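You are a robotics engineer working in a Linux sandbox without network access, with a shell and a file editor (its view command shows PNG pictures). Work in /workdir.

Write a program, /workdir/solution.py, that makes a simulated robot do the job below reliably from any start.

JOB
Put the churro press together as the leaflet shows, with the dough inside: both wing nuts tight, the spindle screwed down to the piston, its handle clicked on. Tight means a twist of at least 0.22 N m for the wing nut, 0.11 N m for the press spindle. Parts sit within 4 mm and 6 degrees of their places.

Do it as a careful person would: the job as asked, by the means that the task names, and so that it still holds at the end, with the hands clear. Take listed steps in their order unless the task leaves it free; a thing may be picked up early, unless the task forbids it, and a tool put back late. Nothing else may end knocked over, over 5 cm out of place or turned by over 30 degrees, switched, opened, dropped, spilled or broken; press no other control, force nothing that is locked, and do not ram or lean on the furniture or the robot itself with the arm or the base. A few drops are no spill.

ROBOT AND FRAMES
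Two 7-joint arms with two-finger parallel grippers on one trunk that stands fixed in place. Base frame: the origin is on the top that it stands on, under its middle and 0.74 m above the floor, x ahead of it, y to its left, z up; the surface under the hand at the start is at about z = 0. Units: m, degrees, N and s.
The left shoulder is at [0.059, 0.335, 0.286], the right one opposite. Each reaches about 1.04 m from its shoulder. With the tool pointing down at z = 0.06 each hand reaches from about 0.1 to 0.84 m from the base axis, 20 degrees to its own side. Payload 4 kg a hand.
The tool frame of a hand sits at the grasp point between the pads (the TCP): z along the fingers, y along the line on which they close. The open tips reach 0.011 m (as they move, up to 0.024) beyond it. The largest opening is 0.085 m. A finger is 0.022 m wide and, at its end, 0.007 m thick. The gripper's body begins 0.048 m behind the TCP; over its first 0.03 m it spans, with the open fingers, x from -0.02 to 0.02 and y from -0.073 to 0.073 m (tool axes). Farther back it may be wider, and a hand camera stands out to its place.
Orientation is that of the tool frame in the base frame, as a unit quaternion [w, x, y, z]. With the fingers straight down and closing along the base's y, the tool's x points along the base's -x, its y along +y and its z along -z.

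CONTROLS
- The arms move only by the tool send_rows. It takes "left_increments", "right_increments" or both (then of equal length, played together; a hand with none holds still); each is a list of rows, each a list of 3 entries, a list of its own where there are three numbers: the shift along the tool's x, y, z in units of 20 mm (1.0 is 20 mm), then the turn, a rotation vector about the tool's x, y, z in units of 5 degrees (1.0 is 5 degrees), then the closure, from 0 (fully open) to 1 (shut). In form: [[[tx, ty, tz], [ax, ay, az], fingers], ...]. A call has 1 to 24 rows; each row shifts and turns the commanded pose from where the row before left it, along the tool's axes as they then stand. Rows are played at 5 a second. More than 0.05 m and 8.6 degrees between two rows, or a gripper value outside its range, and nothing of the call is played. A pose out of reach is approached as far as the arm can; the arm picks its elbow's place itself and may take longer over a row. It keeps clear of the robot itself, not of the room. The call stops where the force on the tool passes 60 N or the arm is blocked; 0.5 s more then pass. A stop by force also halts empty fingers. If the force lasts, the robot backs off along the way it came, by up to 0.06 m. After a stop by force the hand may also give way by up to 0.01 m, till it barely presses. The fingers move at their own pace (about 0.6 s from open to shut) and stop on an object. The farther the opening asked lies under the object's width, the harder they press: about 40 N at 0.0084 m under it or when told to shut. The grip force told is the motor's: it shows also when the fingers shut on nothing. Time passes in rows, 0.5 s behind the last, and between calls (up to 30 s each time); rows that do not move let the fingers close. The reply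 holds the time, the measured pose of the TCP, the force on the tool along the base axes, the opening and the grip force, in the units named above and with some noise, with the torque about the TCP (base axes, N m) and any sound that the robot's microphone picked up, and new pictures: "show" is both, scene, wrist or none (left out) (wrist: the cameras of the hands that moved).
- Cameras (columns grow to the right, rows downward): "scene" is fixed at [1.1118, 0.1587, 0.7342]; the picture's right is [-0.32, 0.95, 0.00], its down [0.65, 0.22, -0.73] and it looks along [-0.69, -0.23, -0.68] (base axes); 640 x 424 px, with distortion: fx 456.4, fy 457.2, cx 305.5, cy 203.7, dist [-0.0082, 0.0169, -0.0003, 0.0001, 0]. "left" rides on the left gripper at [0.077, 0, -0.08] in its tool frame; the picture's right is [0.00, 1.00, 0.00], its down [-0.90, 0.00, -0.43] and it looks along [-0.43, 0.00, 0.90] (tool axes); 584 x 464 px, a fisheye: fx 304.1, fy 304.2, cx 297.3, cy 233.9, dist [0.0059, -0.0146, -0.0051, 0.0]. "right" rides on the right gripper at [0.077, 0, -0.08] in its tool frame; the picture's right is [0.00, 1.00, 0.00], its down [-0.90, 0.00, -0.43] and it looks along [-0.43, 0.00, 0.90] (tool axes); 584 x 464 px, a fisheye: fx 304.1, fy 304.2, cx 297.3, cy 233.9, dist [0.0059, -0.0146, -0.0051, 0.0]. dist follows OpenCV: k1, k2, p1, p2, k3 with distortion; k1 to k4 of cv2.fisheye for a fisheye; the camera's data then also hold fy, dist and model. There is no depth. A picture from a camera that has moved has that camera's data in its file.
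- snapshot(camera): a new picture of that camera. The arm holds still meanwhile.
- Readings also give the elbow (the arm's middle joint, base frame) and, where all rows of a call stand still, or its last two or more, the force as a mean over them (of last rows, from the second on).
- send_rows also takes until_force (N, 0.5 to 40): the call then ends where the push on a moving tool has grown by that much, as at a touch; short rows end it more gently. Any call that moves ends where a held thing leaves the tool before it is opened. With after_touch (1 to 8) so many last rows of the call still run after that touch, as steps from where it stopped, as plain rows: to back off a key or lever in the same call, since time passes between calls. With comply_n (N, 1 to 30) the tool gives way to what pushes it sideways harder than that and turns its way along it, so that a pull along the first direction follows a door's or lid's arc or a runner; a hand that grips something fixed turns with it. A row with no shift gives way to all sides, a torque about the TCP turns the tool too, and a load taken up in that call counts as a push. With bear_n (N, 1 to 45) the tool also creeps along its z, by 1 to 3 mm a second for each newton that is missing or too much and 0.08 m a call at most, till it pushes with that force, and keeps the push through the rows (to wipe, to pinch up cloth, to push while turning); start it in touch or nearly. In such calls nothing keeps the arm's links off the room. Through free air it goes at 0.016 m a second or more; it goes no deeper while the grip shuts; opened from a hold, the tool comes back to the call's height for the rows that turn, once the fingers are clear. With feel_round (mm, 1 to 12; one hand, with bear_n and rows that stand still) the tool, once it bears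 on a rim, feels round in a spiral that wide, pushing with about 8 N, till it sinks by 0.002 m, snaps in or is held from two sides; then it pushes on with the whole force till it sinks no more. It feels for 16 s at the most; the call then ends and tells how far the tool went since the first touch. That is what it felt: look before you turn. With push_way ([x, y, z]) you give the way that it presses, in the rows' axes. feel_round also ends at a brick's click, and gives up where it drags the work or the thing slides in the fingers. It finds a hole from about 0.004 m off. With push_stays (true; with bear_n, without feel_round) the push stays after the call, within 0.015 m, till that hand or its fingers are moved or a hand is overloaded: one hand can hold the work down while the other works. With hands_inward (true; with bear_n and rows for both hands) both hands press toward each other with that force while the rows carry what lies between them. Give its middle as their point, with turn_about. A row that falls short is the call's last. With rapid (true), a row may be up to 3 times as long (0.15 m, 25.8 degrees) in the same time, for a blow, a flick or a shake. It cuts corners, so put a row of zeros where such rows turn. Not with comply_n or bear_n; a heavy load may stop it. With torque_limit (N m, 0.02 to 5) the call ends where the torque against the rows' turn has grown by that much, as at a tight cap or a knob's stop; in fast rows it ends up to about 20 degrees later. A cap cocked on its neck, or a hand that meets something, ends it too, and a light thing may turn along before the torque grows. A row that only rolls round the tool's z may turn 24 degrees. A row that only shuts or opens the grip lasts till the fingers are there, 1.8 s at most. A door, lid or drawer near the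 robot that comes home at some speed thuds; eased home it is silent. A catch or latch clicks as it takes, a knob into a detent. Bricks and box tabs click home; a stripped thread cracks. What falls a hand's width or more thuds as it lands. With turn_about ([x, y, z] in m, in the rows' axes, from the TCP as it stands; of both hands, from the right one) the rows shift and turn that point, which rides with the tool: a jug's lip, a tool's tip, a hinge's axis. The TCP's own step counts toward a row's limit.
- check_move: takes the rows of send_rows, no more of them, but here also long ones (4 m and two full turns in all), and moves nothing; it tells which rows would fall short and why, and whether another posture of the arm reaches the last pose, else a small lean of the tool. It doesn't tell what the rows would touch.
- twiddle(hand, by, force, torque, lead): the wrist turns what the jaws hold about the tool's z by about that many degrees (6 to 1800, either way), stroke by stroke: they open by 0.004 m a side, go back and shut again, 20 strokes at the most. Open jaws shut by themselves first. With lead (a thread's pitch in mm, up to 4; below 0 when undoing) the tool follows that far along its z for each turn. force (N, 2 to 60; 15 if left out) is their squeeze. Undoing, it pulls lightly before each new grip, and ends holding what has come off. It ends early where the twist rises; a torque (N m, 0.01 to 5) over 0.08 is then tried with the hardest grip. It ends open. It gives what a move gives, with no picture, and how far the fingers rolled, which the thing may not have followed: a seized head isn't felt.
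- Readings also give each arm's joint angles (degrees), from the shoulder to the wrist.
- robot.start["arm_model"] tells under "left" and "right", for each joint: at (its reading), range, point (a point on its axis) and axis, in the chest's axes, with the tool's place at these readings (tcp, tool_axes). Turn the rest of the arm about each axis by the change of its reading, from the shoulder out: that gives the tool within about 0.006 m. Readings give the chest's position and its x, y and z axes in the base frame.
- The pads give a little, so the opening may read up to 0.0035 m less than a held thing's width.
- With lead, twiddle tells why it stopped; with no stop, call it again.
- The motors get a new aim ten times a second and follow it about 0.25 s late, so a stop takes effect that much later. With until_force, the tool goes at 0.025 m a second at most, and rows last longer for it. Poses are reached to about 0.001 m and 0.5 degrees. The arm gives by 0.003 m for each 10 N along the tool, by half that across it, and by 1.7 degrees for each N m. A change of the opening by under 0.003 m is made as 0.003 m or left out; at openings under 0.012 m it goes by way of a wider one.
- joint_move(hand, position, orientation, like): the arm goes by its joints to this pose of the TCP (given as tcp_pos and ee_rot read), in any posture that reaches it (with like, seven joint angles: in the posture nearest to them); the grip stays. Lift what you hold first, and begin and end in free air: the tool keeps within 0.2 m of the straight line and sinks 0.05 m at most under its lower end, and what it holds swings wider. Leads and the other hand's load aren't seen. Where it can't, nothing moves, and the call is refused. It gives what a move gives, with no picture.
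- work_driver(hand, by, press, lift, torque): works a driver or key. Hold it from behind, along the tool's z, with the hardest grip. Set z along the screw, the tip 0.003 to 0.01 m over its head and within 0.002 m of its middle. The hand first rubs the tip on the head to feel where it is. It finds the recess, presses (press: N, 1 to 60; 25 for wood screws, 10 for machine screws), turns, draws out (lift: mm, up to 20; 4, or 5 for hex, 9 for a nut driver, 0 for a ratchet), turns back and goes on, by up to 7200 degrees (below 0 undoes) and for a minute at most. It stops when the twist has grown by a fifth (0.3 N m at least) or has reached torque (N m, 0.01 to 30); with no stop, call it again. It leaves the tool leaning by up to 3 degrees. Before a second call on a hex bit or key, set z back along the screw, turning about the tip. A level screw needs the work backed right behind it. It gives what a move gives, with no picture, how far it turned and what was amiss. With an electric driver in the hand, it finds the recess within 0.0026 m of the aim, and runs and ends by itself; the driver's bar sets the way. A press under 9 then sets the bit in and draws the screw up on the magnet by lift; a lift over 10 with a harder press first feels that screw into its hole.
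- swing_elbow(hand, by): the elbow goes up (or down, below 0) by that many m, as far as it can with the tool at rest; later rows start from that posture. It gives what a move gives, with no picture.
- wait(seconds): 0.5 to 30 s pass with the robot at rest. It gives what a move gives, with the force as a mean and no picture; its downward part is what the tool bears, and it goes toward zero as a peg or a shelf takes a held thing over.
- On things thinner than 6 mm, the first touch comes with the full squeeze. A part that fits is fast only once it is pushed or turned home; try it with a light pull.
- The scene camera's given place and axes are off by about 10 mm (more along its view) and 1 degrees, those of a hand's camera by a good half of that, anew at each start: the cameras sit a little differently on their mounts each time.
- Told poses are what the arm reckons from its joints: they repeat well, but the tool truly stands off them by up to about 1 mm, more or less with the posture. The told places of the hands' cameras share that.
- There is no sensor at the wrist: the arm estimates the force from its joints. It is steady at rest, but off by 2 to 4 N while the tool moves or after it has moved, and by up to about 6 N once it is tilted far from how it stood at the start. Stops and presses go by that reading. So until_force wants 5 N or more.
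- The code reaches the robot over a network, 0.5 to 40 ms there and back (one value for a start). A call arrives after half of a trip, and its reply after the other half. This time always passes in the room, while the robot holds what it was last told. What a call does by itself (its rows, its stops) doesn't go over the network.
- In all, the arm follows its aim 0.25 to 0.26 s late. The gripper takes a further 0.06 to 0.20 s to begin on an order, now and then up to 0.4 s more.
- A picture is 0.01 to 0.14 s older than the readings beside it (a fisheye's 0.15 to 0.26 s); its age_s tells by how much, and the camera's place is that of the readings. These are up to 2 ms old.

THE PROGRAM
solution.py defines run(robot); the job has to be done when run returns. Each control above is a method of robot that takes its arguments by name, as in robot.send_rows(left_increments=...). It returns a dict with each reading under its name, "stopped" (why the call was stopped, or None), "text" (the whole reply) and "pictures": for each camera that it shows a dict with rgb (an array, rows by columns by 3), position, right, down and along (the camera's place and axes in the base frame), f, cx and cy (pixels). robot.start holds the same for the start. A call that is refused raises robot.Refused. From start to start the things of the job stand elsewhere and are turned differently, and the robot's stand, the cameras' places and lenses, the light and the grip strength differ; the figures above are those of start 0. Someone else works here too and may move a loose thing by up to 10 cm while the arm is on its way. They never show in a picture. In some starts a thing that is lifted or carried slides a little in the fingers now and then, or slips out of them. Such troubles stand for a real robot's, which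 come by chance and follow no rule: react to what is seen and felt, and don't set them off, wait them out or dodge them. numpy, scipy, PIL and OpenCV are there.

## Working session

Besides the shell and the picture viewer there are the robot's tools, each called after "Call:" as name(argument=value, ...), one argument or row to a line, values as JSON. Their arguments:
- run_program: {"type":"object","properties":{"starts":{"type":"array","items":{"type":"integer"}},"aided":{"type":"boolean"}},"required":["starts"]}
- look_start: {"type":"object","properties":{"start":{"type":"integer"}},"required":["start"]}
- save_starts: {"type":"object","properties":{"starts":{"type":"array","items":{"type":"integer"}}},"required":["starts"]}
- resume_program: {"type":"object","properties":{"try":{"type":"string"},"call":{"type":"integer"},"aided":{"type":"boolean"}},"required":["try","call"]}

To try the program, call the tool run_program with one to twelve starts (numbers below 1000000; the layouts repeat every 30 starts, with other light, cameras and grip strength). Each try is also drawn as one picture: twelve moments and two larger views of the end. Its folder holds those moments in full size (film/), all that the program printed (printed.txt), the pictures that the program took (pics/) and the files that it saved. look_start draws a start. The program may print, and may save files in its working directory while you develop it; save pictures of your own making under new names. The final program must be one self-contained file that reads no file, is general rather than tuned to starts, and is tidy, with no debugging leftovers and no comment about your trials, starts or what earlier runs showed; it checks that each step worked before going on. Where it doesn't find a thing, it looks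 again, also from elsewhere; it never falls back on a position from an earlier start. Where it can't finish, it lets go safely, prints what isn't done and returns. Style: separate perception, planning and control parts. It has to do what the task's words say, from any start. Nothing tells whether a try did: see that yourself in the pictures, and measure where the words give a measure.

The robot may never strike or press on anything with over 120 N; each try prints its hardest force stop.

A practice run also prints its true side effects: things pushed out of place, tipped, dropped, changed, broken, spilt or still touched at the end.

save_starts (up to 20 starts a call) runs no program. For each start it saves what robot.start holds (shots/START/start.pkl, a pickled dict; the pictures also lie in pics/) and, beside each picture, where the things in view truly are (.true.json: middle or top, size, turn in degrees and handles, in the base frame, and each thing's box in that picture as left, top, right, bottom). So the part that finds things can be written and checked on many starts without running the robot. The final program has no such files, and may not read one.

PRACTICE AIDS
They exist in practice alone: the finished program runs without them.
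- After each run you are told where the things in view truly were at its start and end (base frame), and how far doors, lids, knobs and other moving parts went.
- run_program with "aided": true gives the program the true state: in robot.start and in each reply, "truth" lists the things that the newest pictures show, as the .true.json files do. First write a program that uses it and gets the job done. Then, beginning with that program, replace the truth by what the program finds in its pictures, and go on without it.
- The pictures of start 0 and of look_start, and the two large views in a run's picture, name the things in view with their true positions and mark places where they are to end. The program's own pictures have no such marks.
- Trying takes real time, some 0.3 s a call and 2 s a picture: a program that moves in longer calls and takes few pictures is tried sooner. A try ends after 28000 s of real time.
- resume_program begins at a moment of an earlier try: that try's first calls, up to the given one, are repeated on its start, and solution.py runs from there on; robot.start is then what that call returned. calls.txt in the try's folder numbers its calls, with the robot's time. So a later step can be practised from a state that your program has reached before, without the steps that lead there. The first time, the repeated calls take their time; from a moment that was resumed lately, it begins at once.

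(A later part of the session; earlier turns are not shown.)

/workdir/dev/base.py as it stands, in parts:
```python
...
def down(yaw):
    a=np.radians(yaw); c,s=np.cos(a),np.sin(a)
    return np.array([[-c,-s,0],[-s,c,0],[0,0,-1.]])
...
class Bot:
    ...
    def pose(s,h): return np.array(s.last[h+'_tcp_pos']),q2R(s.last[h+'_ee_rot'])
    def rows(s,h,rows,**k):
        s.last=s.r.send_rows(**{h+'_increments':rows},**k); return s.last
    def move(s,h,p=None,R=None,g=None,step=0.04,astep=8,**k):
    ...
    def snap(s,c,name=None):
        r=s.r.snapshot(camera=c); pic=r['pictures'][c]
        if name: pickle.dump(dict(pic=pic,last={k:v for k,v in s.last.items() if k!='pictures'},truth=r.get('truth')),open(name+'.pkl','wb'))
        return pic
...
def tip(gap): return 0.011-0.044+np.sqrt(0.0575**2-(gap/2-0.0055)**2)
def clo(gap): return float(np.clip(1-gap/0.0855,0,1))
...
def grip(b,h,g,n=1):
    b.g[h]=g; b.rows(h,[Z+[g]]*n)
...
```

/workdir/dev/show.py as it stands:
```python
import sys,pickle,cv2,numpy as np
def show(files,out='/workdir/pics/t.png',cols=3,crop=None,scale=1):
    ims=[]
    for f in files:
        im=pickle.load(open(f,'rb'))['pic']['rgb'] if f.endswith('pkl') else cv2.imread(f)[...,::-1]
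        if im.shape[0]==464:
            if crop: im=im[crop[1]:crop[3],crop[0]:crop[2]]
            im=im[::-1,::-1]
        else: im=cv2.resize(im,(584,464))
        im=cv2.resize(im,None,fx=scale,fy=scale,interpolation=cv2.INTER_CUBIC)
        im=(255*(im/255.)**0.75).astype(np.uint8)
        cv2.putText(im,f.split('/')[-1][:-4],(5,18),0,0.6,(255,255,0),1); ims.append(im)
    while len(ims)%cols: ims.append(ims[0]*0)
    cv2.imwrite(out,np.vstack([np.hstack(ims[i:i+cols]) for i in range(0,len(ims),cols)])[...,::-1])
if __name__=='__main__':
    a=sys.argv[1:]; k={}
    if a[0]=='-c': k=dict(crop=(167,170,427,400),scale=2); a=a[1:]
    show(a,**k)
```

```bash
cd /workdir; tail -n 12 runs/013_start3/calls.txt | cut -c1-300; tail -n 30 runs/013_start3/printed.txt | cut -c1-330; cat dev/e7.py
```

```text
181 209.8 s send_rows
182 209.8 s snapshot
183 211.2 s send_rows
184 211.2 s snapshot
185 212.5 s send_rows
186 212.5 s snapshot
187 213.8 s send_rows
188 213.9 s snapshot
189 215.2 s send_rows
190 215.2 s snapshot
191 216.3 s send_rows
192 216.3 s snapshot
   | left joints allow a turn about the tool's z of: [220.0, -210.0]
step 160.0 left [0.5365, 0.09, 0.2191] [0.0, 0.985, -0.174, -0.002] F [0.8, 1.9, -1.0] T [-0.37, -0.05, 0.03] gap 0.0167 37.8 J [51.5, 39.6, 46.6, 76.2, -28.5, 76.2, 15.1] None
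      stand [0.541, 0.035, 0.103] 96.0       [0.536, 0.09, 0.204] rel [ -0.5   0.  -15.1] 158.0 0 [0.194, 0.214]
   | left joints allow a turn about the tool's z of: [220.0, -210.0]
step 156.0 left [0.5364, 0.09, 0.2191] [0.001, 0.978, -0.208, -0.002] F [0.7, 1.0, -1.4] T [-0.17, -0.05, 0.07] gap 0.0167 37.5 J [51.0, 39.3, 45.5, 76.1, -27.8, 76.0, 18.5] None
      stand [0.541, 0.035, 0.103] 96.0       [0.536, 0.09, 0.204] rel [ -0.4   0.  -15.1] 154.0 0 [0.194, 0.214]
   | left joints allow a turn about the tool's z of: [220.0, -220.0]
step 152.0 left [0.5364, 0.09, 0.2191] [0.0, 0.97, -0.242, -0.002] F [0.9, 2.3, -1.0] T [-0.3, -0.06, 0.05] gap 0.0167 38.0 J [50.5, 39.0, 44.3, 76.1, -27.0, 75.7, 22.0] None
      stand [0.541, 0.035, 0.103] 96.0       [0.536, 0.09, 0.204] rel [ -0.4   0.  -15.1] 150.0 0 [0.194, 0.214]
   | left joints allow a turn about the tool's z of: [210.0, -220.0]
step 147.8 left [0.5364, 0.09, 0.2191] [0.0, 0.961, -0.277, -0.002] F [-0.2, 1.1, -1.4] T [-0.13, -0.15, 0.13] gap 0.0167 37.8 J [50.6, 39.0, 44.5, 76.1, -27.1, 75.7, 26.3] None
      stand [0.541, 0.035, 0.103] 96.0       [0.536, 0.09, 0.204] rel [ -0.4   0.  -15.1] 146.0 0 [0.194, 0.214]
   | left joints allow a turn about the tool's z of: [210.0, -220.0]
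step 143.6 left [0.5364, 0.09, 0.2191] [0.0, 0.95, -0.312, -0.002] F [-0.8, 1.2, -0.4] T [-0.27, -0.16, 0.19] gap 0.0167 37.6 J [50.1, 38.7, 43.3, 76.1, -26.3, 75.4, 29.7] None
      stand [0.541, 0.035, 0.103] 96.0       [0.536, 0.09, 0.204] rel [ -0.4   0.  -15.1] 142.0 0 [0.194, 0.214]
   | left joints allow a turn about the tool's z of: [200.0, -230.0]
step 140.1 left [0.5364, 0.09, 0.2191] [-0.001, 0.94, -0.341, -0.002] F [-0.5, 1.7, -0.1] T [-0.27, -0.11, 0.16] gap 0.0167 37.3 J [49.6, 38.5, 42.3, 76.1, -25.6, 75.2, 32.9] None
      stand [0.541, 0.035, 0.103] 96.0       [0.536, 0.09, 0.204] rel [ -0.4   0.  -15.1] 138.0 0 [0.194, 0.214]
   | left joints allow a turn about the tool's z of: [200.0, -230.0]
step 135.8 left [0.5364, 0.0899, 0.219] [-0.001, 0.927, -0.376, -0.001] F [-0.1, 1.8, -0.3] T [-0.32, -0.09, 0.14] gap 0.0167 37.8 J [49.0, 38.2, 41.1, 76.0, -24.8, 74.9, 36.5] None
      stand [0.541, 0.035, 0.103] 96.0       [0.536, 0.09, 0.204] rel [ -0.4   0.1 -15. ] 134.0 0 [0.194, 0.214]
   | left joints allow a turn about the tool's z of: [200.0, -240.0]
step 131.8 left [0.5364, 0.0899, 0.219] [-0.001, 0.913, -0.408, -0.002] F [-1.2, 0.8, 0.0] T [-0.24, -0.2, 0.18] gap 0.0167 38.0 J [48.5, 38.0, 40.0, 76.0, -24.1, 74.7, 39.9] None
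      stand [0.541, 0.035, 0.103] 96.0       [0.536, 0.09, 0.204] rel [ -0.4   0.1 -15. ] 130.0 0 [0.194, 0.214]
   | left joints allow a turn about the tool's z of: [190.0, -240.0]
step 128.0 left [0.5364, 0.0899, 0.219] [-0.001, 0.899, -0.438, -0.002] F [0.0, 1.5, 0.1] T [-0.22, -0.14, 0.11] gap 0.0167 37.7 J [47.9, 37.7, 38.9, 76.0, -23.4, 74.4, 43.3] None
      stand [0.541, 0.035, 0.103] 96.0       [0.536, 0.09, 0.204] rel [ -0.4   0.1 -15. ] 126.0 0 [0.194, 0.214]
   | left joints allow a turn about the tool's z of: [190.0, -240.0]
open left [0.5364, 0.0899, 0.219] [-0.001, 0.899, -0.438, -0.002] F [0.1, 1.4, 0.1] T [-0.22, -0.13, 0.09] gap 0.0499 0.1 J [47.9, 37.7, 38.9, 76.0, -23.4, 74.4, 43.3] None
      stand [0.541, 0.035, 0.103] 96.0       [0.536, 0.09, 0.204] rel [ -0.4   0.1 -15. ] 126.0 0 [0.194, 0.214]
def run(robot):
    b=Bot(robot); h='left'; b.g[h]=1
    def st(tag,name='wing nut'):
        b.say(h,tag)
        for t in robot.snapshot(camera=h)['truth']:
            if t['name']==name and t['centre'][2]>0.1: print('      ',t['centre'],'rel',np.round((t['centre']-b.pose(h)[0])*1e3,1),t['yaw'],t['tilt'],t['foot_top_z'])
            if 'stand' in t['name']: print('      stand',t['centre'],t['yaw'])
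    b.rows(h,[[[0,0,0.0003/0.02/4],[0,0,4.5],1]]*8,torque_limit=0.3); st('turn'); extra(b)
    for k in range(3):
        grip(b,h,clo(0.05)); st('open')
        b.rows(h,[[[0,0,0],[0,0,-4.5],clo(0.05)]]*16)
        grip(b,h,1); st('regrip')
        b.rows(h,[[[0,0,0.00125/0.02/16],[0,0,4.5],1]]*16,torque_limit=0.3); st('turn'); extra(b)
    b.last=robot.twiddle(hand=h,by=360,force=15,torque=0.3,lead=1.25); st('twiddle'); extra(b)
```

```bash
cd /workdir; cat > dev/e9.py <<'EOF'
def run(robot):
    b=Bot(robot); h='left'; b.g[h]=clo(0.05)
    def yaw():
        R=b.pose(h)[1]; return round(np.degrees(np.arctan2(-R[1,0],-R[0,0])),1)
    def st(tag,snap=False):
        l=b.last; T=robot.snapshot(camera=h)['truth'] if snap else l.get('truth',[])
        s=''
        for t in T:
            if t['name']=='wing nut' and t['centre'][2]>0.1: s+=f" nut {t['yaw']} {t['foot_top_z']}"
            if 'stand' in t['name']: s+=f" stand {t['centre']} {t['yaw']}"
        snd=[x for x in l['text'].split('\n') if 'ound' in x or 'crack' in x or 'click' in x]
        print(tag,yaw(),l[h+'_tcp_pos'][2],'F',l[h+'_contact_force'],'T',l[h+'_torque'],'gap',l[h+'_finger_gap'],s,l['stopped'],snd)
        return l[h+'_torque'][2]
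    hit=False
    for k in range(5):
        grip(b,h,clo(0.05)); b.rows(h,[[[0,0,0],[0,0,-4.5],clo(0.05)]]*8); grip(b,h,1); st('regrip',True)
        for i in range(12):
            b.rows(h,[[[0,0,0.00125/0.02/48],[0,0,1.5],1]]*2+[Z+[1]]*2); t=st('step')
            if abs(t)>0.3: hit=True; break
        if hit: break
    for k in range(12):
        b.rows(h,[[[0,0,0],[0,0,0.3],1]]*2+[Z+[1]]*2); t=st('fine',k%4==3)
        if abs(t)>1.0: break
    grip(b,h,clo(0.05)); st('open',True)
EOF
cat dev/base.py dev/e9.py > solution.py
```

```text
(no output)
```

Call:
resume_program(
  try="runs/013_start3",
  call=192,
  aided=true,
)

```text
start 3: the program ran to its end; ended at 323 s after 78 calls; force stops 0; side effects: none; picture: runs/014_start3/film.png
truly, at the start (base frame, m): churro press stand middle [0.541, 0.035, 0.103], turned 96.0 degrees; star nozzle middle [0.6, -0.17, 0.014], turned 90.0 degrees; press barrel middle [0.45, -0.285, 0.048], turned 90.0 degrees; churro dough plug middle [0.6, -0.285, 0.027], turned 90.0 degrees; press piston middle [0.45, -0.17, 0.028], turned 90.0 degrees; press crossbar middle [0.54, 0.256, 0.011], turned 88.0 degrees; wing nut middle [0.624, 0.219, 0.014], turned 88.0 degrees; wing nut middle [0.627, 0.319, 0.014], turned 88.0 degrees; press spindle middle [0.453, 0.354, 0.04], turned 88.0 degrees; press handle middle [0.455, 0.244, 0.014], turned 88.0 degrees; churro press tray middle [0.525, -0.23, 0.006], turned 90.0 degrees; churro press tray middle [0.531, 0.281, 0.013], turned 88.0 degrees; leaflet middle [0.226, -0.044, 0.133], turned 90.0 degrees
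truly, at the end (base frame, m): churro press stand middle [0.541, 0.035, 0.103], turned 96.0 degrees; press barrel middle [0.542, 0.035, 0.111], turned 90.0 degrees; press piston middle [0.542, 0.035, 0.152], turned 90.0 degrees; press crossbar middle [0.542, 0.036, 0.185], turned 95.0 degrees; wing nut middle [0.536, 0.09, 0.202], turned 142.0 degrees; wing nut middle [0.627, 0.319, 0.014], turned 88.0 degrees; press spindle middle [0.453, 0.354, 0.04], turned 88.0 degrees; press handle middle [0.455, 0.244, 0.014], turned 88.0 degrees; churro press tray middle [0.531, 0.281, 0.013], turned 88.0 degrees; leaflet middle [0.226, -0.044, 0.133], turned 90.0 degrees; churro press tray middle [0.525, -0.23, 0.006], turned 90.0 degrees
 -142.1 0.2189 F [-1.2, 0.8, -4.1] T [-0.23, -0.27, 0.01] gap 0.0167  stand [0.541, 0.035, 0.103] 96.0 nut -144.0 [0.192, 0.212] None []
step -157.0 0.2189 F [-0.7, -0.6, -2.5] T [0.08, -0.37, 0.06] gap 0.0167  stand [0.541, 0.035, 0.103] 96.0 nut -159.0 [0.192, 0.212] None []
step -171.9 0.2189 F [0.3, -0.7, -3.9] T [0.01, -0.29, 0.11] gap 0.0167  stand [0.541, 0.035, 0.103] 96.0 nut -174.0 [0.192, 0.212] None []
step 173.0 0.2192 F [0.9, 3.2, -1.4] T [-0.48, -0.04, 0.11] gap 0.0167  stand [0.541, 0.035, 0.103] 96.0 nut -178.0 [0.192, 0.212] None []
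step 158.3 0.2197 F [-2.1, -0.2, -0.9] T [-0.07, -0.36, 0.23] gap 0.0156  stand [0.541, 0.035, 0.103] 96.0 nut -179.0 [0.192, 0.212] None []
step 143.5 0.2197 F [-0.2, -0.9, -0.1] T [-0.02, -0.23, 0.39] gap 0.0161  stand [0.541, 0.035, 0.103] 96.0 nut 169.0 [0.192, 0.212] None []
fine 140.7 0.2197 F [-1.2, -0.2, 0.0] T [-0.05, -0.2, 0.36] gap 0.0161  stand [0.541, 0.035, 0.103] 96.0 nut 167.0 [0.192, 0.212] None []
fine 137.8 0.2197 F [-0.4, -0.8, -0.1] T [-0.01, -0.1, 0.44] gap 0.0161  stand [0.541, 0.035, 0.103] 96.0 nut 165.0 [0.192, 0.212] None []
fine 134.8 0.2198 F [-1.3, 0.3, 0.7] T [-0.06, -0.16, 0.45] gap 0.0161  stand [0.541, 0.035, 0.103] 96.0 nut 162.0 [0.192, 0.212] None []
fine 131.9 0.2198 F [-0.7, -0.4, -0.2] T [-0.07, -0.32, 0.68] gap 0.0165  stand [0.541, 0.035, 0.103] 96.0 nut 160.0 [0.192, 0.212] None []
fine 129.0 0.2198 F [1.2, 0.2, -1.6] T [-0.19, -0.23, 0.65] gap 0.0165  stand [0.541, 0.035, 0.103] 96.0 nut 157.0 [0.192, 0.212] None []
fine 126.1 0.2198 F [-1.6, 0.6, -1.1] T [-0.25, -0.41, 0.77] gap 0.0167  stand [0.541, 0.035, 0.103] 96.0 nut 155.0 [0.192, 0.212] None []
fine 123.2 0.2198 F [0.3, -0.1, -2.0] T [-0.24, -0.36, 0.87] gap 0.0167  stand [0.541, 0.035, 0.103] 96.0 nut 152.0 [0.192, 0.212] None []
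fine 120.4 0.2199 F [0.0, -1.1, -1.6] T [-0.06, -0.51, 0.75] gap 0.0167  stand [0.541, 0.035, 0.103] 96.0 nut 150.0 [0.192, 0.212] None []
fine 117.5 0.2199 F [0.2, -1.0, 0.7] T [0.07, -0.06, 0.88] gap 0.0172  stand [0.541, 0.035, 0.103] 96.0 nut 147.0 [0.192, 0.212] None []
fine 114.7 0.2199 F [-0.2, -1.7, -0.9] T [0.19, 0.0, 0.97] gap 0.0172  stand [0.541, 0.035, 0.103] 96.0 nut 144.0 [0.192, 0.212] None []
fine 111.8 0.2198 F [-0.2, -0.2, -2.6] T [-0.23, -0.73, 1.11] gap 0.0172  stand [0.541, 0.035, 0.103] 96.0 nut 142.0 [0.192, 0.212] None []
open 109.8 0.2193 F [-0.9, -0.3, -0.1] T [0.0, -0.39, 0.19] gap 0.0499  stand [0.541, 0.035, 0.103] 96.0 nut 142.0 [0.192, 0.212] None []
```

```bash
cd /workdir; cut -c1-230 runs/014_start3/printed.txt | head -60; tail -n 3 runs/014_start3/calls.txt
```

```text
regrip -52.0 0.2193 F [0.0, -0.1, -0.1] T [-0.09, -0.04, 0.0] gap 0.0167  stand [0.541, 0.035, 0.103] 95.0 nut 126.0 [0.194, 0.214] None []
step -67.0 0.2192 F [-0.2, 0.3, -0.1] T [-0.07, -0.12, 0.09] gap 0.0167  stand [0.541, 0.035, 0.103] 95.0 nut 111.0 [0.194, 0.214] None []
step -82.3 0.2192 F [-0.4, 0.8, -0.4] T [-0.13, -0.12, 0.07] gap 0.0167  stand [0.541, 0.035, 0.103] 95.0 nut 96.0 [0.194, 0.214] None []
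step -97.3 0.2191 F [0.1, 1.0, 1.3] T [-0.11, -0.06, 0.03] gap 0.0167  stand [0.541, 0.035, 0.103] 95.0 nut 81.0 [0.194, 0.214] None []
step -112.0 0.2191 F [-0.7, 1.1, 0.6] T [-0.22, -0.13, 0.15] gap 0.0167  stand [0.541, 0.035, 0.103] 95.0 nut 66.0 [0.194, 0.214] None []
step -127.0 0.219 F [1.2, -0.4, -0.5] T [0.05, 0.0, 0.01] gap 0.0167  stand [0.541, 0.035, 0.103] 95.0 nut 51.0 [0.194, 0.214] None []
step -141.9 0.219 F [1.8, 0.8, -0.1] T [-0.07, 0.07, 0.03] gap 0.0167  stand [0.541, 0.035, 0.103] 95.0 nut 36.0 [0.194, 0.214] None []
step -157.2 0.2189 F [0.1, 0.7, 0.9] T [-0.27, -0.16, -0.15] gap 0.0167  stand [0.541, 0.035, 0.103] 95.0 nut 21.0 [0.194, 0.214] None []
step -172.1 0.2189 F [0.5, 0.6, 0.5] T [-0.17, -0.08, 0.05] gap 0.0167  stand [0.541, 0.035, 0.103] 95.0 nut 6.0 [0.194, 0.214] None []
step 172.8 0.2188 F [-0.1, -0.1, 0.1] T [0.02, -0.13, 0.0] gap 0.0167  stand [0.541, 0.035, 0.103] 95.0 nut -9.0 [0.194, 0.214] None []
step 157.7 0.2188 F [1.0, 0.2, 1.9] T [-0.11, 0.04, 0.02] gap 0.0167  stand [0.541, 0.035, 0.103] 95.0 nut -24.0 [0.194, 0.214] None []
step 143.0 0.2187 F [0.8, -1.2, -1.6] T [-0.11, -0.12, 0.13] gap 0.0167  stand [0.541, 0.035, 0.103] 95.0 nut -39.0 [0.194, 0.214] None []
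step 127.7 0.2187 F [0.8, -0.4, -3.6] T [-0.11, 0.04, 0.07] gap 0.0167  stand [0.541, 0.035, 0.103] 95.0 nut -54.0 [0.194, 0.214] None []
regrip -52.0 0.2196 F [0.0, 1.5, -0.2] T [-0.15, -0.06, -0.05] gap 0.0167  stand [0.541, 0.035, 0.103] 96.0 nut -54.0 [0.194, 0.214] None []
step -67.2 0.2196 F [-0.2, 1.1, -0.5] T [-0.3, -0.19, -0.06] gap 0.0167  stand [0.541, 0.035, 0.103] 96.0 nut -69.0 [0.194, 0.214] None []
step -82.3 0.2195 F [0.9, 0.0, -0.2] T [-0.13, 0.01, -0.08] gap 0.0167  stand [0.541, 0.035, 0.103] 96.0 nut -84.0 [0.194, 0.214] None []
step -97.1 0.2195 F [0.6, 0.8, 1.1] T [-0.22, 0.11, 0.02] gap 0.0167  stand [0.541, 0.035, 0.103] 96.0 nut -99.0 [0.194, 0.214] None []
step -112.0 0.2194 F [-0.4, -0.4, -0.5] T [0.01, -0.09, -0.04] gap 0.0167  stand [0.541, 0.035, 0.103] 96.0 nut -114.0 [0.193, 0.213] None []
step -126.9 0.2193 F [-0.8, -0.4, -0.7] T [-0.13, -0.3, 0.01] gap 0.0167  stand [0.541, 0.035, 0.103] 96.0 nut -129.0 [0.193, 0.213] None []
step -142.1 0.2193 F [-0.6, 2.1, -0.4] T [-0.49, -0.18, -0.04] gap 0.0167  stand [0.541, 0.035, 0.103] 96.0 nut -144.0 [0.193, 0.213] None []
step -157.0 0.2192 F [-2.0, 0.1, -0.6] T [-0.11, -0.35, 0.06] gap 0.0167  stand [0.541, 0.035, 0.103] 96.0 nut -159.0 [0.193, 0.213] None []
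step -172.0 0.2192 F [-1.5, -0.1, -0.5] T [-0.06, -0.33, 0.06] gap 0.0167  stand [0.541, 0.035, 0.103] 96.0 nut -174.0 [0.193, 0.213] None []
step 172.9 0.2191 F [-0.9, -1.0, -0.4] T [0.04, -0.17, 0.08] gap 0.0167  stand [0.541, 0.035, 0.103] 96.0 nut 171.0 [0.193, 0.213] None []
step 158.0 0.2191 F [0.8, 0.4, -4.2] T [-0.19, -0.07, 0.03] gap 0.0167  stand [0.541, 0.035, 0.103] 96.0 nut 156.0 [0.193, 0.213] None []
step 142.7 0.2191 F [0.5, 0.6, -3.6] T [-0.33, -0.03, -0.07] gap 0.0167  stand [0.541, 0.035, 0.103] 96.0 nut 141.0 [0.193, 0.213] None []
step 127.8 0.219 F [1.4, 0.3, -3.1] T [-0.07, -0.06, 0.0] gap 0.0167  stand [0.541, 0.035, 0.103] 96.0 nut 126.0 [0.193, 0.213] None []
regrip -52.0 0.2199 F [-0.9, 0.1, 0.4] T [-0.09, -0.32, 0.05] gap 0.0167  stand [0.541, 0.035, 0.103] 96.0 nut 126.0 [0.193, 0.213] None []
step -67.3 0.2199 F [-1.2, 1.1, 0.0] T [-0.19, -0.29, -0.02] gap 0.0167  stand [0.541, 0.035, 0.103] 96.0 nut 111.0 [0.193, 0.213] None []
step -82.1 0.2198 F [-3.0, 1.1, 0.6] T [-0.18, -0.62, -0.01] gap 0.0167  stand [0.541, 0.035, 0.103] 96.0 nut 96.0 [0.193, 0.213] None []
step -97.2 0.2198 F [-0.3, 0.3, -0.3] T [0.0, -0.29, -0.13] gap 0.0167  stand [0.541, 0.035, 0.103] 96.0 nut 81.0 [0.193, 0.213] None []
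step -112.0 0.2197 F [-0.6, -0.7, -0.2] T [0.03, -0.32, 0.14] gap 0.0167  stand [0.541, 0.035, 0.103] 96.0 nut 66.0 [0.193, 0.213] None []
step -127.0 0.2197 F [0.6, -1.0, 0.1] T [0.13, -0.12, 0.06] gap 0.0167  stand [0.541, 0.035, 0.103] 96.0 nut 51.0 [0.193, 0.213] None []
step -141.9 0.2196 F [-1.0, 0.1, -0.8] T [-0.07, -0.35, 0.15] gap 0.0167  stand [0.541, 0.035, 0.103] 96.0 nut 36.0 [0.193, 0.213] None []
step -157.2 0.2196 F [-1.1, 1.3, -1.0] T [-0.32, -0.22, -0.02] gap 0.0167  stand [0.541, 0.035, 0.103] 96.0 nut 21.0 [0.193, 0.213] None []
step -172.1 0.2195 F [-0.9, 0.0, 0.0] T [0.01, -0.19, -0.02] gap 0.0167  stand [0.541, 0.035, 0.103] 96.0 nut 6.0 [0.193, 0.213] None []
step 173.1 0.2195 F [-1.1, -0.4, -0.1] T [0.04, -0.33, 0.11] gap 0.0167  stand [0.541, 0.035, 0.103] 96.0 nut -9.0 [0.193, 0.213] None []
step 157.7 0.2194 F [-1.1, -0.3, -0.6] T [0.05, -0.27, 0.02] gap 0.0167  stand [0.541, 0.035, 0.103] 96.0 nut -24.0 [0.193, 0.213] None []
step 142.9 0.2194 F [1.8, -1.1, -0.8] T [0.05, 0.08, 0.06] gap 0.0167  stand [0.541, 0.035, 0.103] 96.0 nut -39.0 [0.192, 0.212] None []
step 127.9 0.2193 F [0.3, 0.8, -0.5] T [-0.15, -0.09, -0.04] gap 0.0167  stand [0.541, 0.035, 0.103] 96.0 nut -54.0 [0.192, 0.212] None []
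regrip -52.2 0.2193 F [0.4, -1.1, -0.3] T [0.04, -0.15, -0.08] gap 0.0167  stand [0.541, 0.035, 0.103] 96.0 nut -54.0 [0.192, 0.212] None []
step -67.2 0.2192 F [-0.8, -0.6, -2.6] T [0.03, -0.24, 0.03] gap 0.0167  stand [0.541, 0.035, 0.103] 96.0 nut -69.0 [0.192, 0.212] None []
step -82.0 0.2192 F [-1.5, 0.4, -2.7] T [-0.13, -0.39, 0.02] gap 0.0167  stand [0.541, 0.035, 0.103] 96.0 nut -84.0 [0.192, 0.212] None []
step -96.9 0.2191 F [-1.2, 0.7, -3.5] T [-0.25, -0.24, -0.02] gap 0.0167  stand [0.541, 0.035, 0.103] 96.0 nut -99.0 [0.192, 0.212] None []
step -112.0 0.219 F [-1.0, 1.9, -4.1] T [-0.28, -0.31, 0.13] gap 0.0167  stand [0.541, 0.035, 0.103] 96.0 nut -114.0 [0.192, 0.212] None []
step -127.1 0.219 F [-0.1, 2.2, -2.9] T [-0.36, -0.22, 0.05] gap 0.0167  stand [0.541, 0.035, 0.103] 96.0 nut -129.0 [0.192, 0.212] None []
step -142.1 0.2189 F [-1.2, 0.8, -4.1] T [-0.23, -0.27, 0.01] gap 0.0167  stand [0.541, 0.035, 0.103] 96.0 nut -144.0 [0.192, 0.212] None []
step -157.0 0.2189 F [-0.7, -0.6, -2.5] T [0.08, -0.37, 0.06] gap 0.0167  stand [0.541, 0.035, 0.103] 96.0 nut -159.0 [0.192, 0.212] None []
step -171.9 0.2189 F [0.3, -0.7, -3.9] T [0.01, -0.29, 0.11] gap 0.0167  stand [0.541, 0.035, 0.103] 96.0 nut -174.0 [0.192, 0.212] None []
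step 173.0 0.2192 F [0.9, 3.2, -1.4] T [-0.48, -0.04, 0.11] gap 0.0167  stand [0.541, 0.035, 0.103] 96.0 nut -178.0 [0.192, 0.212] None []
step 158.3 0.2197 F [-2.1, -0.2, -0.9] T [-0.07, -0.36, 0.23] gap 0.0156  stand [0.541, 0.035, 0.103] 96.0 nut -179.0 [0.192, 0.212] None []
step 143.5 0.2197 F [-0.2, -0.9, -0.1] T [-0.02, -0.23, 0.39] gap 0.0161  stand [0.541, 0.035, 0.103] 96.0 nut 169.0 [0.192, 0.212] None []
fine 140.7 0.2197 F [-1.2, -0.2, 0.0] T [-0.05, -0.2, 0.36] gap 0.0161  stand [0.541, 0.035, 0.103] 96.0 nut 167.0 [0.192, 0.212] None []
fine 137.8 0.2197 F [-0.4, -0.8, -0.1] T [-0.01, -0.1, 0.44] gap 0.0161  stand [0.541, 0.035, 0.103] 96.0 nut 165.0 [0.192, 0.212] None []
fine 134.8 0.2198 F [-1.3, 0.3, 0.7] T [-0.06, -0.16, 0.45] gap 0.0161  stand [0.541, 0.035, 0.103] 96.0 nut 162.0 [0.192, 0.212] None []
fine 131.9 0.2198 F [-0.7, -0.4, -0.2] T [-0.07, -0.32, 0.68] gap 0.0165  stand [0.541, 0.035, 0.103] 96.0 nut 160.0 [0.192, 0.212] None []
fine 129.0 0.2198 F [1.2, 0.2, -1.6] T [-0.19, -0.23, 0.65] gap 0.0165  stand [0.541, 0.035, 0.103] 96.0 nut 157.0 [0.192, 0.212] None []
fine 126.1 0.2198 F [-1.6, 0.6, -1.1] T [-0.25, -0.41, 0.77] gap 0.0167  stand [0.541, 0.035, 0.103] 96.0 nut 155.0 [0.192, 0.212] None []
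fine 123.2 0.2198 F [0.3, -0.1, -2.0] T [-0.24, -0.36, 0.87] gap 0.0167  stand [0.541, 0.035, 0.103] 96.0 nut 152.0 [0.192, 0.212] None []
fine 120.4 0.2199 F [0.0, -1.1, -1.6] T [-0.06, -0.51, 0.75] gap 0.0167  stand [0.541, 0.035, 0.103] 96.0 nut 150.0 [0.192, 0.212] None []
fine 117.5 0.2199 F [0.2, -1.0, 0.7] T [0.07, -0.06, 0.88] gap 0.0172  stand [0.541, 0.035, 0.103] 96.0 nut 147.0 [0.192, 0.212] None []
268 321.6 s send_rows
269 323.5 s send_rows
270 323.5 s snapshot
```

```bash
cd /workdir; cat dev/e6.py; cut -c1-250 runs/011_start3/printed.txt | tail -n 40
```

```text
def run(robot):
    b=Bot(robot); h='left'
    def st(tag,name,k=0):
        b.say(h,tag)
        for t in robot.snapshot(camera=h)['truth']:
            if t['name']==name: print('      ',t['centre'],'rel',np.round((t['centre']-b.pose(h)[0])*1e3,1),t['yaw'],t['tilt'],t['foot_top_z'])
    S=np.array([0.5422,0.0351]); xy=(0.5416,0.2561); R=down(88.3)
    off=0.002+tip(0.03)
    b.move(h,[*xy,0.25],R,g=clo(0.055)); b.move(h,[*xy,0.07],R); b.snap(h,'bar_pre')
    b.move(h,[*xy,0.004+off],R); grip(b,h,1); st('grip','press crossbar')
    b.move(h,[*xy,0.25],R); st('up','press crossbar'); b.snap(h,'bar_held')
    R=down(95.5)
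    b.move(h,[*S,0.25],R); b.move(h,[*S,0.212+off],R); st('over','press crossbar'); b.snap(h,'bar_over')
    b.move(h,[*S,0.172+off],R,step=0.004,until_force=8); st('down','press crossbar'); extra(b); b.snap(h,'bar_down')
    if b.pose(h)[0][2]-off>0.182:
        b.rows(h,[Z+[1]]*3,bear_n=10,feel_round=4); st('feel','press crossbar'); extra(b)
    grip(b,h,clo(0.045)); st('open','press crossbar')
    b.move(h,[*S,0.27],R); b.snap(h,'bar_done')
    xy=(0.6254,0.2186); R=down(88.3); off=0.002+tip(0.017)
    b.move(h,[*xy,0.27],R,g=clo(0.04)); b.move(h,[*xy,0.07],R); b.snap(h,'nut_pre')
    b.move(h,[*xy,0.004+off],R); grip(b,h,1); st('grip','wing nut')
    b.move(h,[*xy,0.26],R); st('up','wing nut'); b.snap(h,'nut_held')
    a=np.radians(95.5); P=S+0.055*np.array([np.cos(a),np.sin(a)]); R=down(185)
    b.move(h,[*P,0.26],R); b.move(h,[*P,0.212+off],R); st('over','wing nut'); b.snap(h,'nut_over')
    b.move(h,[*P,0.195+off],R,step=0.003,until_force=6); st('down','wing nut'); extra(b); b.snap(h,'nut_down')
grip left [0.5417, 0.2569, 0.0304] [0.003, -0.698, 0.716, -0.001] F [-0.7, 0.0, 0.1] T [0.04, -0.38, 0.12] gap 0.0299 37.6 J [-8.3, 47.9, -27.2, 97.3, 30.6, 42.1, 57.1] None
       [0.542, 0.257, 0.011] rel [  0.3   0.1 -19.4] 89.0 0 [0.004, 0.018]
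up left [0.5426, 0.2558, 0.2494] [-0.001, -0.695, 0.719, 0.0] F [-0.2, 0.2, -1.6] T [-0.07, -0.18, 0.05] gap 0.0299 37.6 J [-13.9, 32.0, -37.6, 80.8, 19.5, 73.8, 67.1] None
       [0.542, 0.256, 0.23] rel [ -0.6   0.2 -19.4] 88.0 1 [0.222, 0.237]
over left [0.5422, 0.0354, 0.2374] [0.001, 0.741, -0.671, 0.001] F [-0.7, 0.1, -3.3] T [-0.06, -0.15, 0.11] gap 0.0299 37.5 J [15.8, 41.7, -32.4, 64.3, 21.2, 79.4, 39.0] None
       [0.542, 0.035, 0.218] rel [ -0.2  -0.4 -19.4] 96.0 0 [0.211, 0.226]
stopped stopped in row 10 (left hand): the force on the tool changed by as much as was asked; the commanded pose now lies on the row's line, as far along as the tool got
down left [0.5419, 0.0359, 0.2046] [-0.002, 0.74, -0.673, 0.001] F [-1.4, -0.7, -0.6] T [0.0, -0.33, 0.12] gap 0.0299 38.0 J [15.2, 43.3, -33.1, 68.2, 23.1, 74.7, 37.6] stopped in row 10 (left hand): the force on the tool changed by as much as was as
       [0.542, 0.036, 0.185] rel [  0.1   0.1 -19.6] 96.0 0 [0.178, 0.192]
   | left joints allow a turn about the tool's z of: [160.0, -260.0] | stopped in row 10 (left hand): the force on the tool changed by as much as was asked; the commanded pose now lies on the row's line, as far along as the tool got
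open left [0.5419, 0.0359, 0.2045] [-0.002, 0.74, -0.673, 0.001] F [-1.2, -0.7, -0.5] T [0.06, -0.31, 0.11] gap 0.0449 0.1 J [15.2, 43.3, -33.1, 68.2, 23.1, 74.7, 37.6] None
       [0.542, 0.036, 0.185] rel [  0.1   0.1 -19.5] 96.0 0 [0.178, 0.192]
grip left [0.6249, 0.2184, 0.03] [0.003, -0.697, 0.717, 0.0] F [-1.2, -0.9, -0.6] T [0.0, -0.18, -0.02] gap 0.0167 37.9 J [-3.6, 56.5, -28.9, 76.6, 30.1, 54.3, 59.7] None
       [0.625, 0.219, 0.014] rel [  0.1   0.6 -16. ] 88.0 1 [0.004, 0.024]
       [0.627, 0.319, 0.014] rel [  2.1 100.6 -16. ] 88.0 0 [0.004, 0.024]
up left [0.6265, 0.2189, 0.2586] [-0.002, -0.697, 0.717, 0.001] F [0.5, 0.7, -0.5] T [-0.19, -0.03, 0.16] gap 0.0167 38.2 J [-4.1, 43.6, -34.9, 57.5, 23.2, 85.2, 66.7] None
       [0.626, 0.219, 0.243] rel [ -0.5   0.1 -15.6] 88.0 1 [0.232, 0.253]
       [0.627, 0.319, 0.014] rel [   0.5  100.1 -244.6] 88.0 0 [0.004, 0.024]
over left [0.5369, 0.0896, 0.2387] [-0.001, 0.999, 0.043, 0.001] F [0.7, 0.7, -0.9] T [-0.21, -0.1, -0.01] gap 0.0167 37.3 J [19.5, 34.3, -12.9, 72.5, 7.7, 73.9, -37.2] None
       [0.537, 0.09, 0.223] rel [  0.1   0.4 -15.7] -175.0 1 [0.212, 0.233]
       [0.627, 0.319, 0.014] rel [  90.1  229.4 -224.7] 88.0 0 [0.004, 0.024]
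stopped stopped in row 6 (left hand): the force on the tool changed by as much as was asked; the commanded pose now lies on the row's line, as far along as the tool got
down left [0.5364, 0.0899, 0.2255] [0.0, 0.999, 0.045, 0.0] F [-1.2, 0.0, 1.1] T [0.06, -0.24, 0.12] gap 0.0167 37.9 J [19.4, 34.9, -12.8, 74.1, 7.6, 71.9, -37.4] stopped in row 6 (left hand): the force on the tool changed by as much as was asked; th
       [0.536, 0.09, 0.209] rel [ -0.4   0.1 -16.5] -175.0 0 [0.199, 0.22]
       [0.627, 0.319, 0.014] rel [  90.6  229.1 -211.5] 88.0 0 [0.004, 0.024]
   | left joints allow a turn about the tool's z of: [240.0, -180.0] | stopped in row 6 (left hand): the force on the tool changed by as much as was asked; the commanded pose now lies on the row's line, as far along as the tool got
```

```bash
cd /workdir; cat >> dev/base.py <<'EOF'
def yaw_of(b,h):
    R=b.pose(h)[1]; return round(np.degrees(np.arctan2(-R[1,0],-R[0,0])),1)
def state(b,h,tag,name,snap=False,zmin=0.1):
    l=b.last; T=b.r.snapshot(camera=h)['truth'] if snap else l.get('truth',[])
    s=''
    for t in T:
        if any(n in t['name'] for n in name.split('|')) and t['centre'][2]>zmin: s+=f" {t['name'][-6:]} {t['centre'][:2]} {t['yaw']} {t['tilt']} {t['foot_top_z']}"
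    snd=[x for x in l['text'].split('\n') if 'ound' in x or 'crack' in x or 'click' in x]
    print(tag,yaw_of(b,h),l[h+'_tcp_pos'],'J7',l[h+'_joint angles'][6],'F',l[h+'_contact_force'],'T',l[h+'_torque'][2],'gap',l[h+'_finger_gap'],s,(l['stopped'] or '')[:70],snd)
    return l[h+'_torque'][2]
EOF
cat > dev/e10.py <<'EOF'
def run(robot):
    b=Bot(robot); h='left'; b.g[h]=clo(0.05)
    S=np.array([0.5422,0.0351]); p,R=b.pose(h)
    b.move(h,[p[0],p[1],0.28],R)
    xy=(0.6284,0.3184); R=down(88.3); off=0.002+tip(0.017)
    b.move(h,[*xy,0.27],R,g=clo(0.04)); b.move(h,[*xy,0.07],R)
    b.move(h,[*xy,0.004+off],R); grip(b,h,1); state(b,h,'grip','nut',True,0)
    b.move(h,[*xy,0.27],R)
    a=np.radians(95.5); P=S-0.055*np.array([np.cos(a),np.sin(a)])+[0.0012,0]; R=down(230)
    b.move(h,[*P,0.27],down(160)); b.move(h,[*P,0.27],R); b.move(h,[*P,0.210+off],R); state(b,h,'over','nut',True); b.snap(h,'nut_over')
    b.move(h,[*P,0.195+off],R,step=0.003,until_force=6); state(b,h,'down','nut'); b.snap(h,'nut_down')
    for k in range(14):
        if k<9: b.rows(h,[[[0,0,0.00125/0.02/16],[0,0,4.5],1]]*8,torque_limit=0.35)
        else: b.rows(h,[[[0,0,0.00125/0.02/48],[0,0,1.5],1]]*24,torque_limit=0.35)
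        state(b,h,f'turn {k}','nut')
        if b.last['stopped']:
            b.rows(h,[Z+[1]]*3); state(b,h,'still','nut'); break
        grip(b,h,clo(0.05)); b.rows(h,[[[0,0,0],[0,0,-4.5],clo(0.05)]]*8); grip(b,h,1); state(b,h,'regrip','nut')
    grip(b,h,clo(0.05)); state(b,h,'open','nut|stand',True)
    p,R=b.pose(h); b.move(h,[p[0],p[1],0.30],R); b.snap(h,'nut_done')
    xy=(0.4541,0.3532); R=down(135); off=0.046+tip(0.03)
    b.move(h,[*xy,0.30],R,g=clo(0.055)); b.move(h,[*xy,0.12],R); b.snap(h,'spin_pre')
    b.move(h,[*xy,0.004+off],R); grip(b,h,1); state(b,h,'grip','spindle',True,0)
    b.move(h,[*xy,0.10+off],R,step=0.01); state(b,h,'up','spindle',False,0)
    b.move(h,[*xy,0.24+off],R); b.snap(h,'spin_held'); R=down(230)
    b.move(h,[*S,0.24+off],R); b.move(h,[*S,0.198+off],R); state(b,h,'over','spindle',True); b.snap(h,'spin_over')
    b.move(h,[*S,0.175+off],R,step=0.003,until_force=6); state(b,h,'down','spindle|piston'); b.snap(h,'spin_down')
EOF
cat dev/base.py dev/e10.py > solution.py
```

```text
(no output)
```

Call:
resume_program(
  try="runs/014_start3",
  call=270,
  aided=true,
)

```text
start 3: the program ran to its end; ended at 497 s after 87 calls; force stops 0; side effects: cp spindle is still touched; picture: runs/015_start3/film.png
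truly, at the start (base frame, m): churro press stand middle [0.541, 0.035, 0.103], turned 96.0 degrees; star nozzle middle [0.6, -0.17, 0.014], turned 90.0 degrees; press barrel middle [0.45, -0.285, 0.048], turned 90.0 degrees; churro dough plug middle [0.6, -0.285, 0.027], turned 90.0 degrees; press piston middle [0.45, -0.17, 0.028], turned 90.0 degrees; press crossbar middle [0.54, 0.256, 0.011], turned 88.0 degrees; wing nut middle [0.624, 0.219, 0.014], turned 88.0 degrees; wing nut middle [0.627, 0.319, 0.014], turned 88.0 degrees; press spindle middle [0.453, 0.354, 0.04], turned 88.0 degrees; press handle middle [0.455, 0.244, 0.014], turned 88.0 degrees; churro press tray middle [0.525, -0.23, 0.006], turned 90.0 degrees; churro press tray middle [0.531, 0.281, 0.013], turned 88.0 degrees; leaflet middle [0.226, -0.044, 0.133], turned 90.0 degrees
truly, at the end (base frame, m): churro press stand middle [0.541, 0.034, 0.103], turned 96.0 degrees; press barrel middle [0.542, 0.034, 0.111], turned 91.0 degrees; press piston middle [0.543, 0.034, 0.152], turned 91.0 degrees; press crossbar middle [0.542, 0.035, 0.185], turned 96.0 degrees; wing nut middle [0.535, 0.089, 0.202], turned 143.0 degrees; wing nut middle [0.547, -0.02, 0.202], turned 34.0 degrees; press spindle middle [0.542, 0.035, 0.222], turned -177.0 degrees; press handle middle [0.455, 0.244, 0.014], turned 88.0 degrees; churro press tray middle [0.531, 0.281, 0.013], turned 88.0 degrees; leaflet middle [0.226, -0.044, 0.133], turned 90.0 degrees; churro press tray middle [0.525, -0.23, 0.006], turned 90.0 degrees
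 106.6 F [-3.7, -1.8, 0.0] T 0.05 gap 0.0167  ng nut [0.535, 0.089] 142.0 0 [0.192, 0.212] ng nut [0.547, -0.02] 51.0 0 [0.193, 0.213]  []
regrip -129.6 [0.5478, -0.0194, 0.2238] J7 -58.8 F [-3.1, 0.8, 1.3] T 0.13 gap 0.0167  ng nut [0.535, 0.089] 143.0 0 [0.192, 0.212] ng nut [0.547, -0.02] 51.0 0 [0.193, 0.213]  []
turn 11 49.9 [0.5464, -0.021, 0.223] J7 108.3 F [-1.6, -2.4, -0.2] T 0.07 gap 0.0167  ng nut [0.535, 0.089] 143.0 0 [0.192, 0.212] ng nut [0.547, -0.02] -129.0 0 [0.193, 0.213]  []
regrip -129.5 [0.5481, -0.0189, 0.2236] J7 -58.7 F [-0.1, 1.9, 0.4] T 0.14 gap 0.0167  ng nut [0.535, 0.089] 143.0 0 [0.192, 0.212] ng nut [0.547, -0.02] -129.0 0 [0.193, 0.213]  []
turn 12 49.9 [0.5465, -0.0208, 0.223] J7 108.5 F [-1.7, -2.1, -0.9] T 0.14 gap 0.0167  ng nut [0.535, 0.089] 143.0 0 [0.192, 0.212] ng nut [0.547, -0.02] 55.0 0 [0.192, 0.212]  []
regrip -129.4 [0.5479, -0.0193, 0.2236] J7 -58.2 F [-2.4, 0.4, -1.1] T 0.06 gap 0.0167  ng nut [0.535, 0.089] 143.0 0 [0.192, 0.212] ng nut [0.547, -0.02] 55.0 0 [0.192, 0.212]  []
turn 13 -165.7 [0.5486, -0.0199, 0.2236] J7 -23.9 F [0.4, 0.8, 1.0] T -0.19 gap 0.0161  ng nut [0.535, 0.089] 143.0 0 [0.192, 0.212] ng nut [0.547, -0.02] 34.0 0 [0.192, 0.212] stopped in row 7 (left hand): the torque grew by the amount asked; the []
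still -165.3 [0.5486, -0.0199, 0.2236] J7 -24.2 F [0.2, 0.9, 1.0] T -0.13 gap 0.0161  ng nut [0.535, 0.089] 143.0 0 [0.192, 0.212] ng nut [0.547, -0.02] 34.0 0 [0.192, 0.212]  []
open -164.8 [0.5486, -0.0199, 0.2235] J7 -24.7 F [0.0, 0.9, 1.1] T 0.09 gap 0.0499   stand [0.541, 0.034] 96.0 0 [0.0, 0.205] ng nut [0.535, 0.089] 143.0 0 [0.192, 0.212] ng nut [0.547, -0.02] 34.0 0 [0.192, 0.212]  []
grip 134.7 [0.4539, 0.353, 0.0744] J7 85.6 F [-1.1, -0.5, 1.3] T -0.09 gap 0.0297  pindle [0.453, 0.353] 88.0 1 [0.004, 0.076]  []
up 135.2 [0.4545, 0.3543, 0.1691] J7 75.7 F [0.2, -0.9, -2.4] T 0.0 gap 0.0297  pindle [0.454, 0.354] 89.0 1 [0.098, 0.171]  []
over -129.9 [0.5421, 0.0346, 0.2679] J7 -52.5 F [0.0, 0.1, -0.9] T 0.19 gap 0.0297  pindle [0.542, 0.034] -176.0 2 [0.197, 0.27]  []
stopped stopped in row 6 (left hand): the force on the tool changed by as much as was asked; the commanded pose now lies on the row's line, as far along as the tool got
down -129.9 [0.542, 0.0354, 0.2565] J7 -51.9 F [0.2, -0.6, 1.2] T 0.25 gap 0.0297  piston [0.543, 0.034] 91.0 0 [0.128, 0.176] pindle [0.542, 0.035] -177.0 0 [0.186, 0.258] stopped in row 6 (left hand): the force on the tool changed by as much []
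```

```bash
cd /workdir; sed -e 's/ng nut \[0.53[56], 0.0[89]*\] 14[23].0 0 \[0.192, 0.212\]//' runs/015_start3/printed.txt | cut -c1-230 | head -28; tail -n 3 runs/015_start3/calls.txt; cd runs/015_start3; python3 ../../dev/show.py -c nut_over.pkl nut_down.pkl nut_done.pkl spin_pre.pkl spin_over.pkl spin_down.pkl
```

```text
grip 88.5 [0.6286, 0.319, 0.0305] J7 116.2 F [0.4, 0.8, -0.1] T 0.09 gap 0.0172   ng nut [0.629, 0.319] 88.0 1 [0.004, 0.024]  []
over -129.9 [0.5491, -0.0195, 0.2366] J7 -58.7 F [-0.3, 1.3, 0.3] T 0.05 gap 0.0167   ng nut [0.549, -0.019] -130.0 1 [0.21, 0.231]  []
stopped stopped in row 5 (left hand): the force on the tool changed by as much as was asked; the commanded pose now lies on the row's line, as far along as the tool got
down -129.9 [0.549, -0.0194, 0.231] J7 -58.5 F [-0.6, 1.4, 1.2] T 0.11 gap 0.0167   ng nut [0.549, -0.019] -130.0 0 [0.205, 0.225] stopped in row 5 (left hand): the force on the tool changed by as much []
turn 0 50.4 [0.5475, -0.02, 0.2294] J7 68.2 F [-0.8, 1.2, -0.6] T 0.12 gap 0.0167   ng nut [0.547, -0.02] 50.0 1 [0.203, 0.224]  []
regrip -129.6 [0.5477, -0.0183, 0.2298] J7 -60.6 F [-2.3, 2.3, 0.2] T 0.15 gap 0.0167   ng nut [0.547, -0.019] 53.0 0 [0.199, 0.219]  []
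turn 1 50.1 [0.5463, -0.0205, 0.2292] J7 68.7 F [-7.6, 0.0, -1.4] T 0.06 gap 0.0167   ng nut [0.547, -0.019] -127.0 0 [0.199, 0.219]  []
regrip -129.4 [0.5476, -0.0186, 0.2291] J7 -60.5 F [-2.4, 2.3, 0.7] T 0.0 gap 0.0167   ng nut [0.547, -0.02] -127.0 0 [0.199, 0.219]  []
turn 2 50.2 [0.5461, -0.0207, 0.2282] J7 68.4 F [-7.1, -0.3, 0.9] T 0.07 gap 0.0167   ng nut [0.547, -0.02] 53.0 0 [0.198, 0.218]  []
regrip -129.7 [0.5476, -0.0189, 0.2287] J7 -60.5 F [-2.2, 1.8, 0.3] T 0.0 gap 0.0167   ng nut [0.547, -0.02] 53.0 0 [0.198, 0.218]  []
turn 3 50.1 [0.5463, -0.0206, 0.2283] J7 68.3 F [-6.9, 1.1, -0.5] T 0.06 gap 0.0167   ng nut [0.547, -0.02] -127.0 0 [0.198, 0.218]  []
regrip -129.8 [0.548, -0.0185, 0.227] J7 -60.4 F [-4.4, 1.5, 1.0] T 0.08 gap 0.0167   ng nut [0.547, -0.02] -128.0 0 [0.198, 0.218]  []
turn 4 49.7 [0.5464, -0.0209, 0.2263] J7 68.8 F [-6.9, -2.9, -0.4] T 0.11 gap 0.0167   ng nut [0.547, -0.02] 53.0 0 [0.197, 0.217]  []
regrip -129.4 [0.5484, -0.0181, 0.2257] J7 -60.7 F [-1.5, 3.3, 0.4] T -0.02 gap 0.0167   ng nut [0.547, -0.02] 52.0 0 [0.197, 0.217]  []
turn 5 49.9 [0.5457, -0.0214, 0.2252] J7 68.6 F [-4.6, -1.6, -0.4] T 0.09 gap 0.0167   ng nut [0.547, -0.02] -128.0 0 [0.196, 0.216]  []
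regrip -129.7 [0.5481, -0.0188, 0.2257] J7 -60.2 F [-1.9, 1.4, -0.4] T 0.07 gap 0.0167   ng nut [0.547, -0.02] -128.0 0 [0.196, 0.216]  []
turn 6 50.1 [0.5464, -0.0208, 0.2253] J7 68.5 F [-7.7, -0.7, -0.6] T 0.15 gap 0.0167   ng nut [0.547, -0.02] 52.0 0 [0.196, 0.216]  []
regrip -129.4 [0.5479, -0.0191, 0.2253] J7 -60.4 F [-0.9, 1.6, 0.8] T 0.06 gap 0.0167   ng nut [0.547, -0.02] 52.0 0 [0.196, 0.216]  []
turn 7 49.6 [0.5465, -0.021, 0.2247] J7 69.0 F [-7.9, -0.2, -0.1] T 0.06 gap 0.0167   ng nut [0.547, -0.02] -128.0 0 [0.195, 0.215]  []
regrip -129.7 [0.5482, -0.0187, 0.2247] J7 -59.9 F [-4.0, 2.6, -0.5] T -0.05 gap 0.0167   ng nut [0.547, -0.02] -129.0 0 [0.195, 0.215]  []
turn 8 50.1 [0.5459, -0.0216, 0.2239] J7 68.4 F [-5.2, -1.8, 0.6] T 0.09 gap 0.0167   ng nut [0.547, -0.02] 51.0 0 [0.194, 0.214]  []
regrip -129.4 [0.5479, -0.0191, 0.223] J7 -60.3 F [-3.9, 4.0, -1.4] T 0.07 gap 0.0167   ng nut [0.547, -0.02] 51.0 0 [0.194, 0.215]  []
turn 9 50.3 [0.5464, -0.0208, 0.2225] J7 105.5 F [-3.5, -1.8, -0.5] T 0.04 gap 0.0167   ng nut [0.547, -0.02] -129.0 0 [0.194, 0.214]  []
regrip -129.4 [0.5478, -0.0191, 0.2232] J7 -60.1 F [-1.3, 2.8, 0.0] T 0.08 gap 0.0167   ng nut [0.547, -0.02] -129.0 0 [0.194, 0.214]  []
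turn 10 50.1 [0.5464, -0.021, 0.2224] J7 106.6 F [-3.7, -1.8, 0.0] T 0.05 gap 0.0167   ng nut [0.547, -0.02] 51.0 0 [0.193, 0.213]  []
regrip -129.6 [0.5478, -0.0194, 0.2238] J7 -58.8 F [-3.1, 0.8, 1.3] T 0.13 gap 0.0167   ng nut [0.547, -0.02] 51.0 0 [0.193, 0.213]  []
turn 11 49.9 [0.5464, -0.021, 0.223] J7 108.3 F [-1.6, -2.4, -0.2] T 0.07 gap 0.0167   ng nut [0.547, -0.02] -129.0 0 [0.193, 0.213]  []
regrip -129.5 [0.5481, -0.0189, 0.2236] J7 -58.7 F [-0.1, 1.9, 0.4] T 0.14 gap 0.0167   ng nut [0.547, -0.02] -129.0 0 [0.193, 0.213]  []
355 495.1 s snapshot
356 496.8 s send_rows
357 496.8 s snapshot
```

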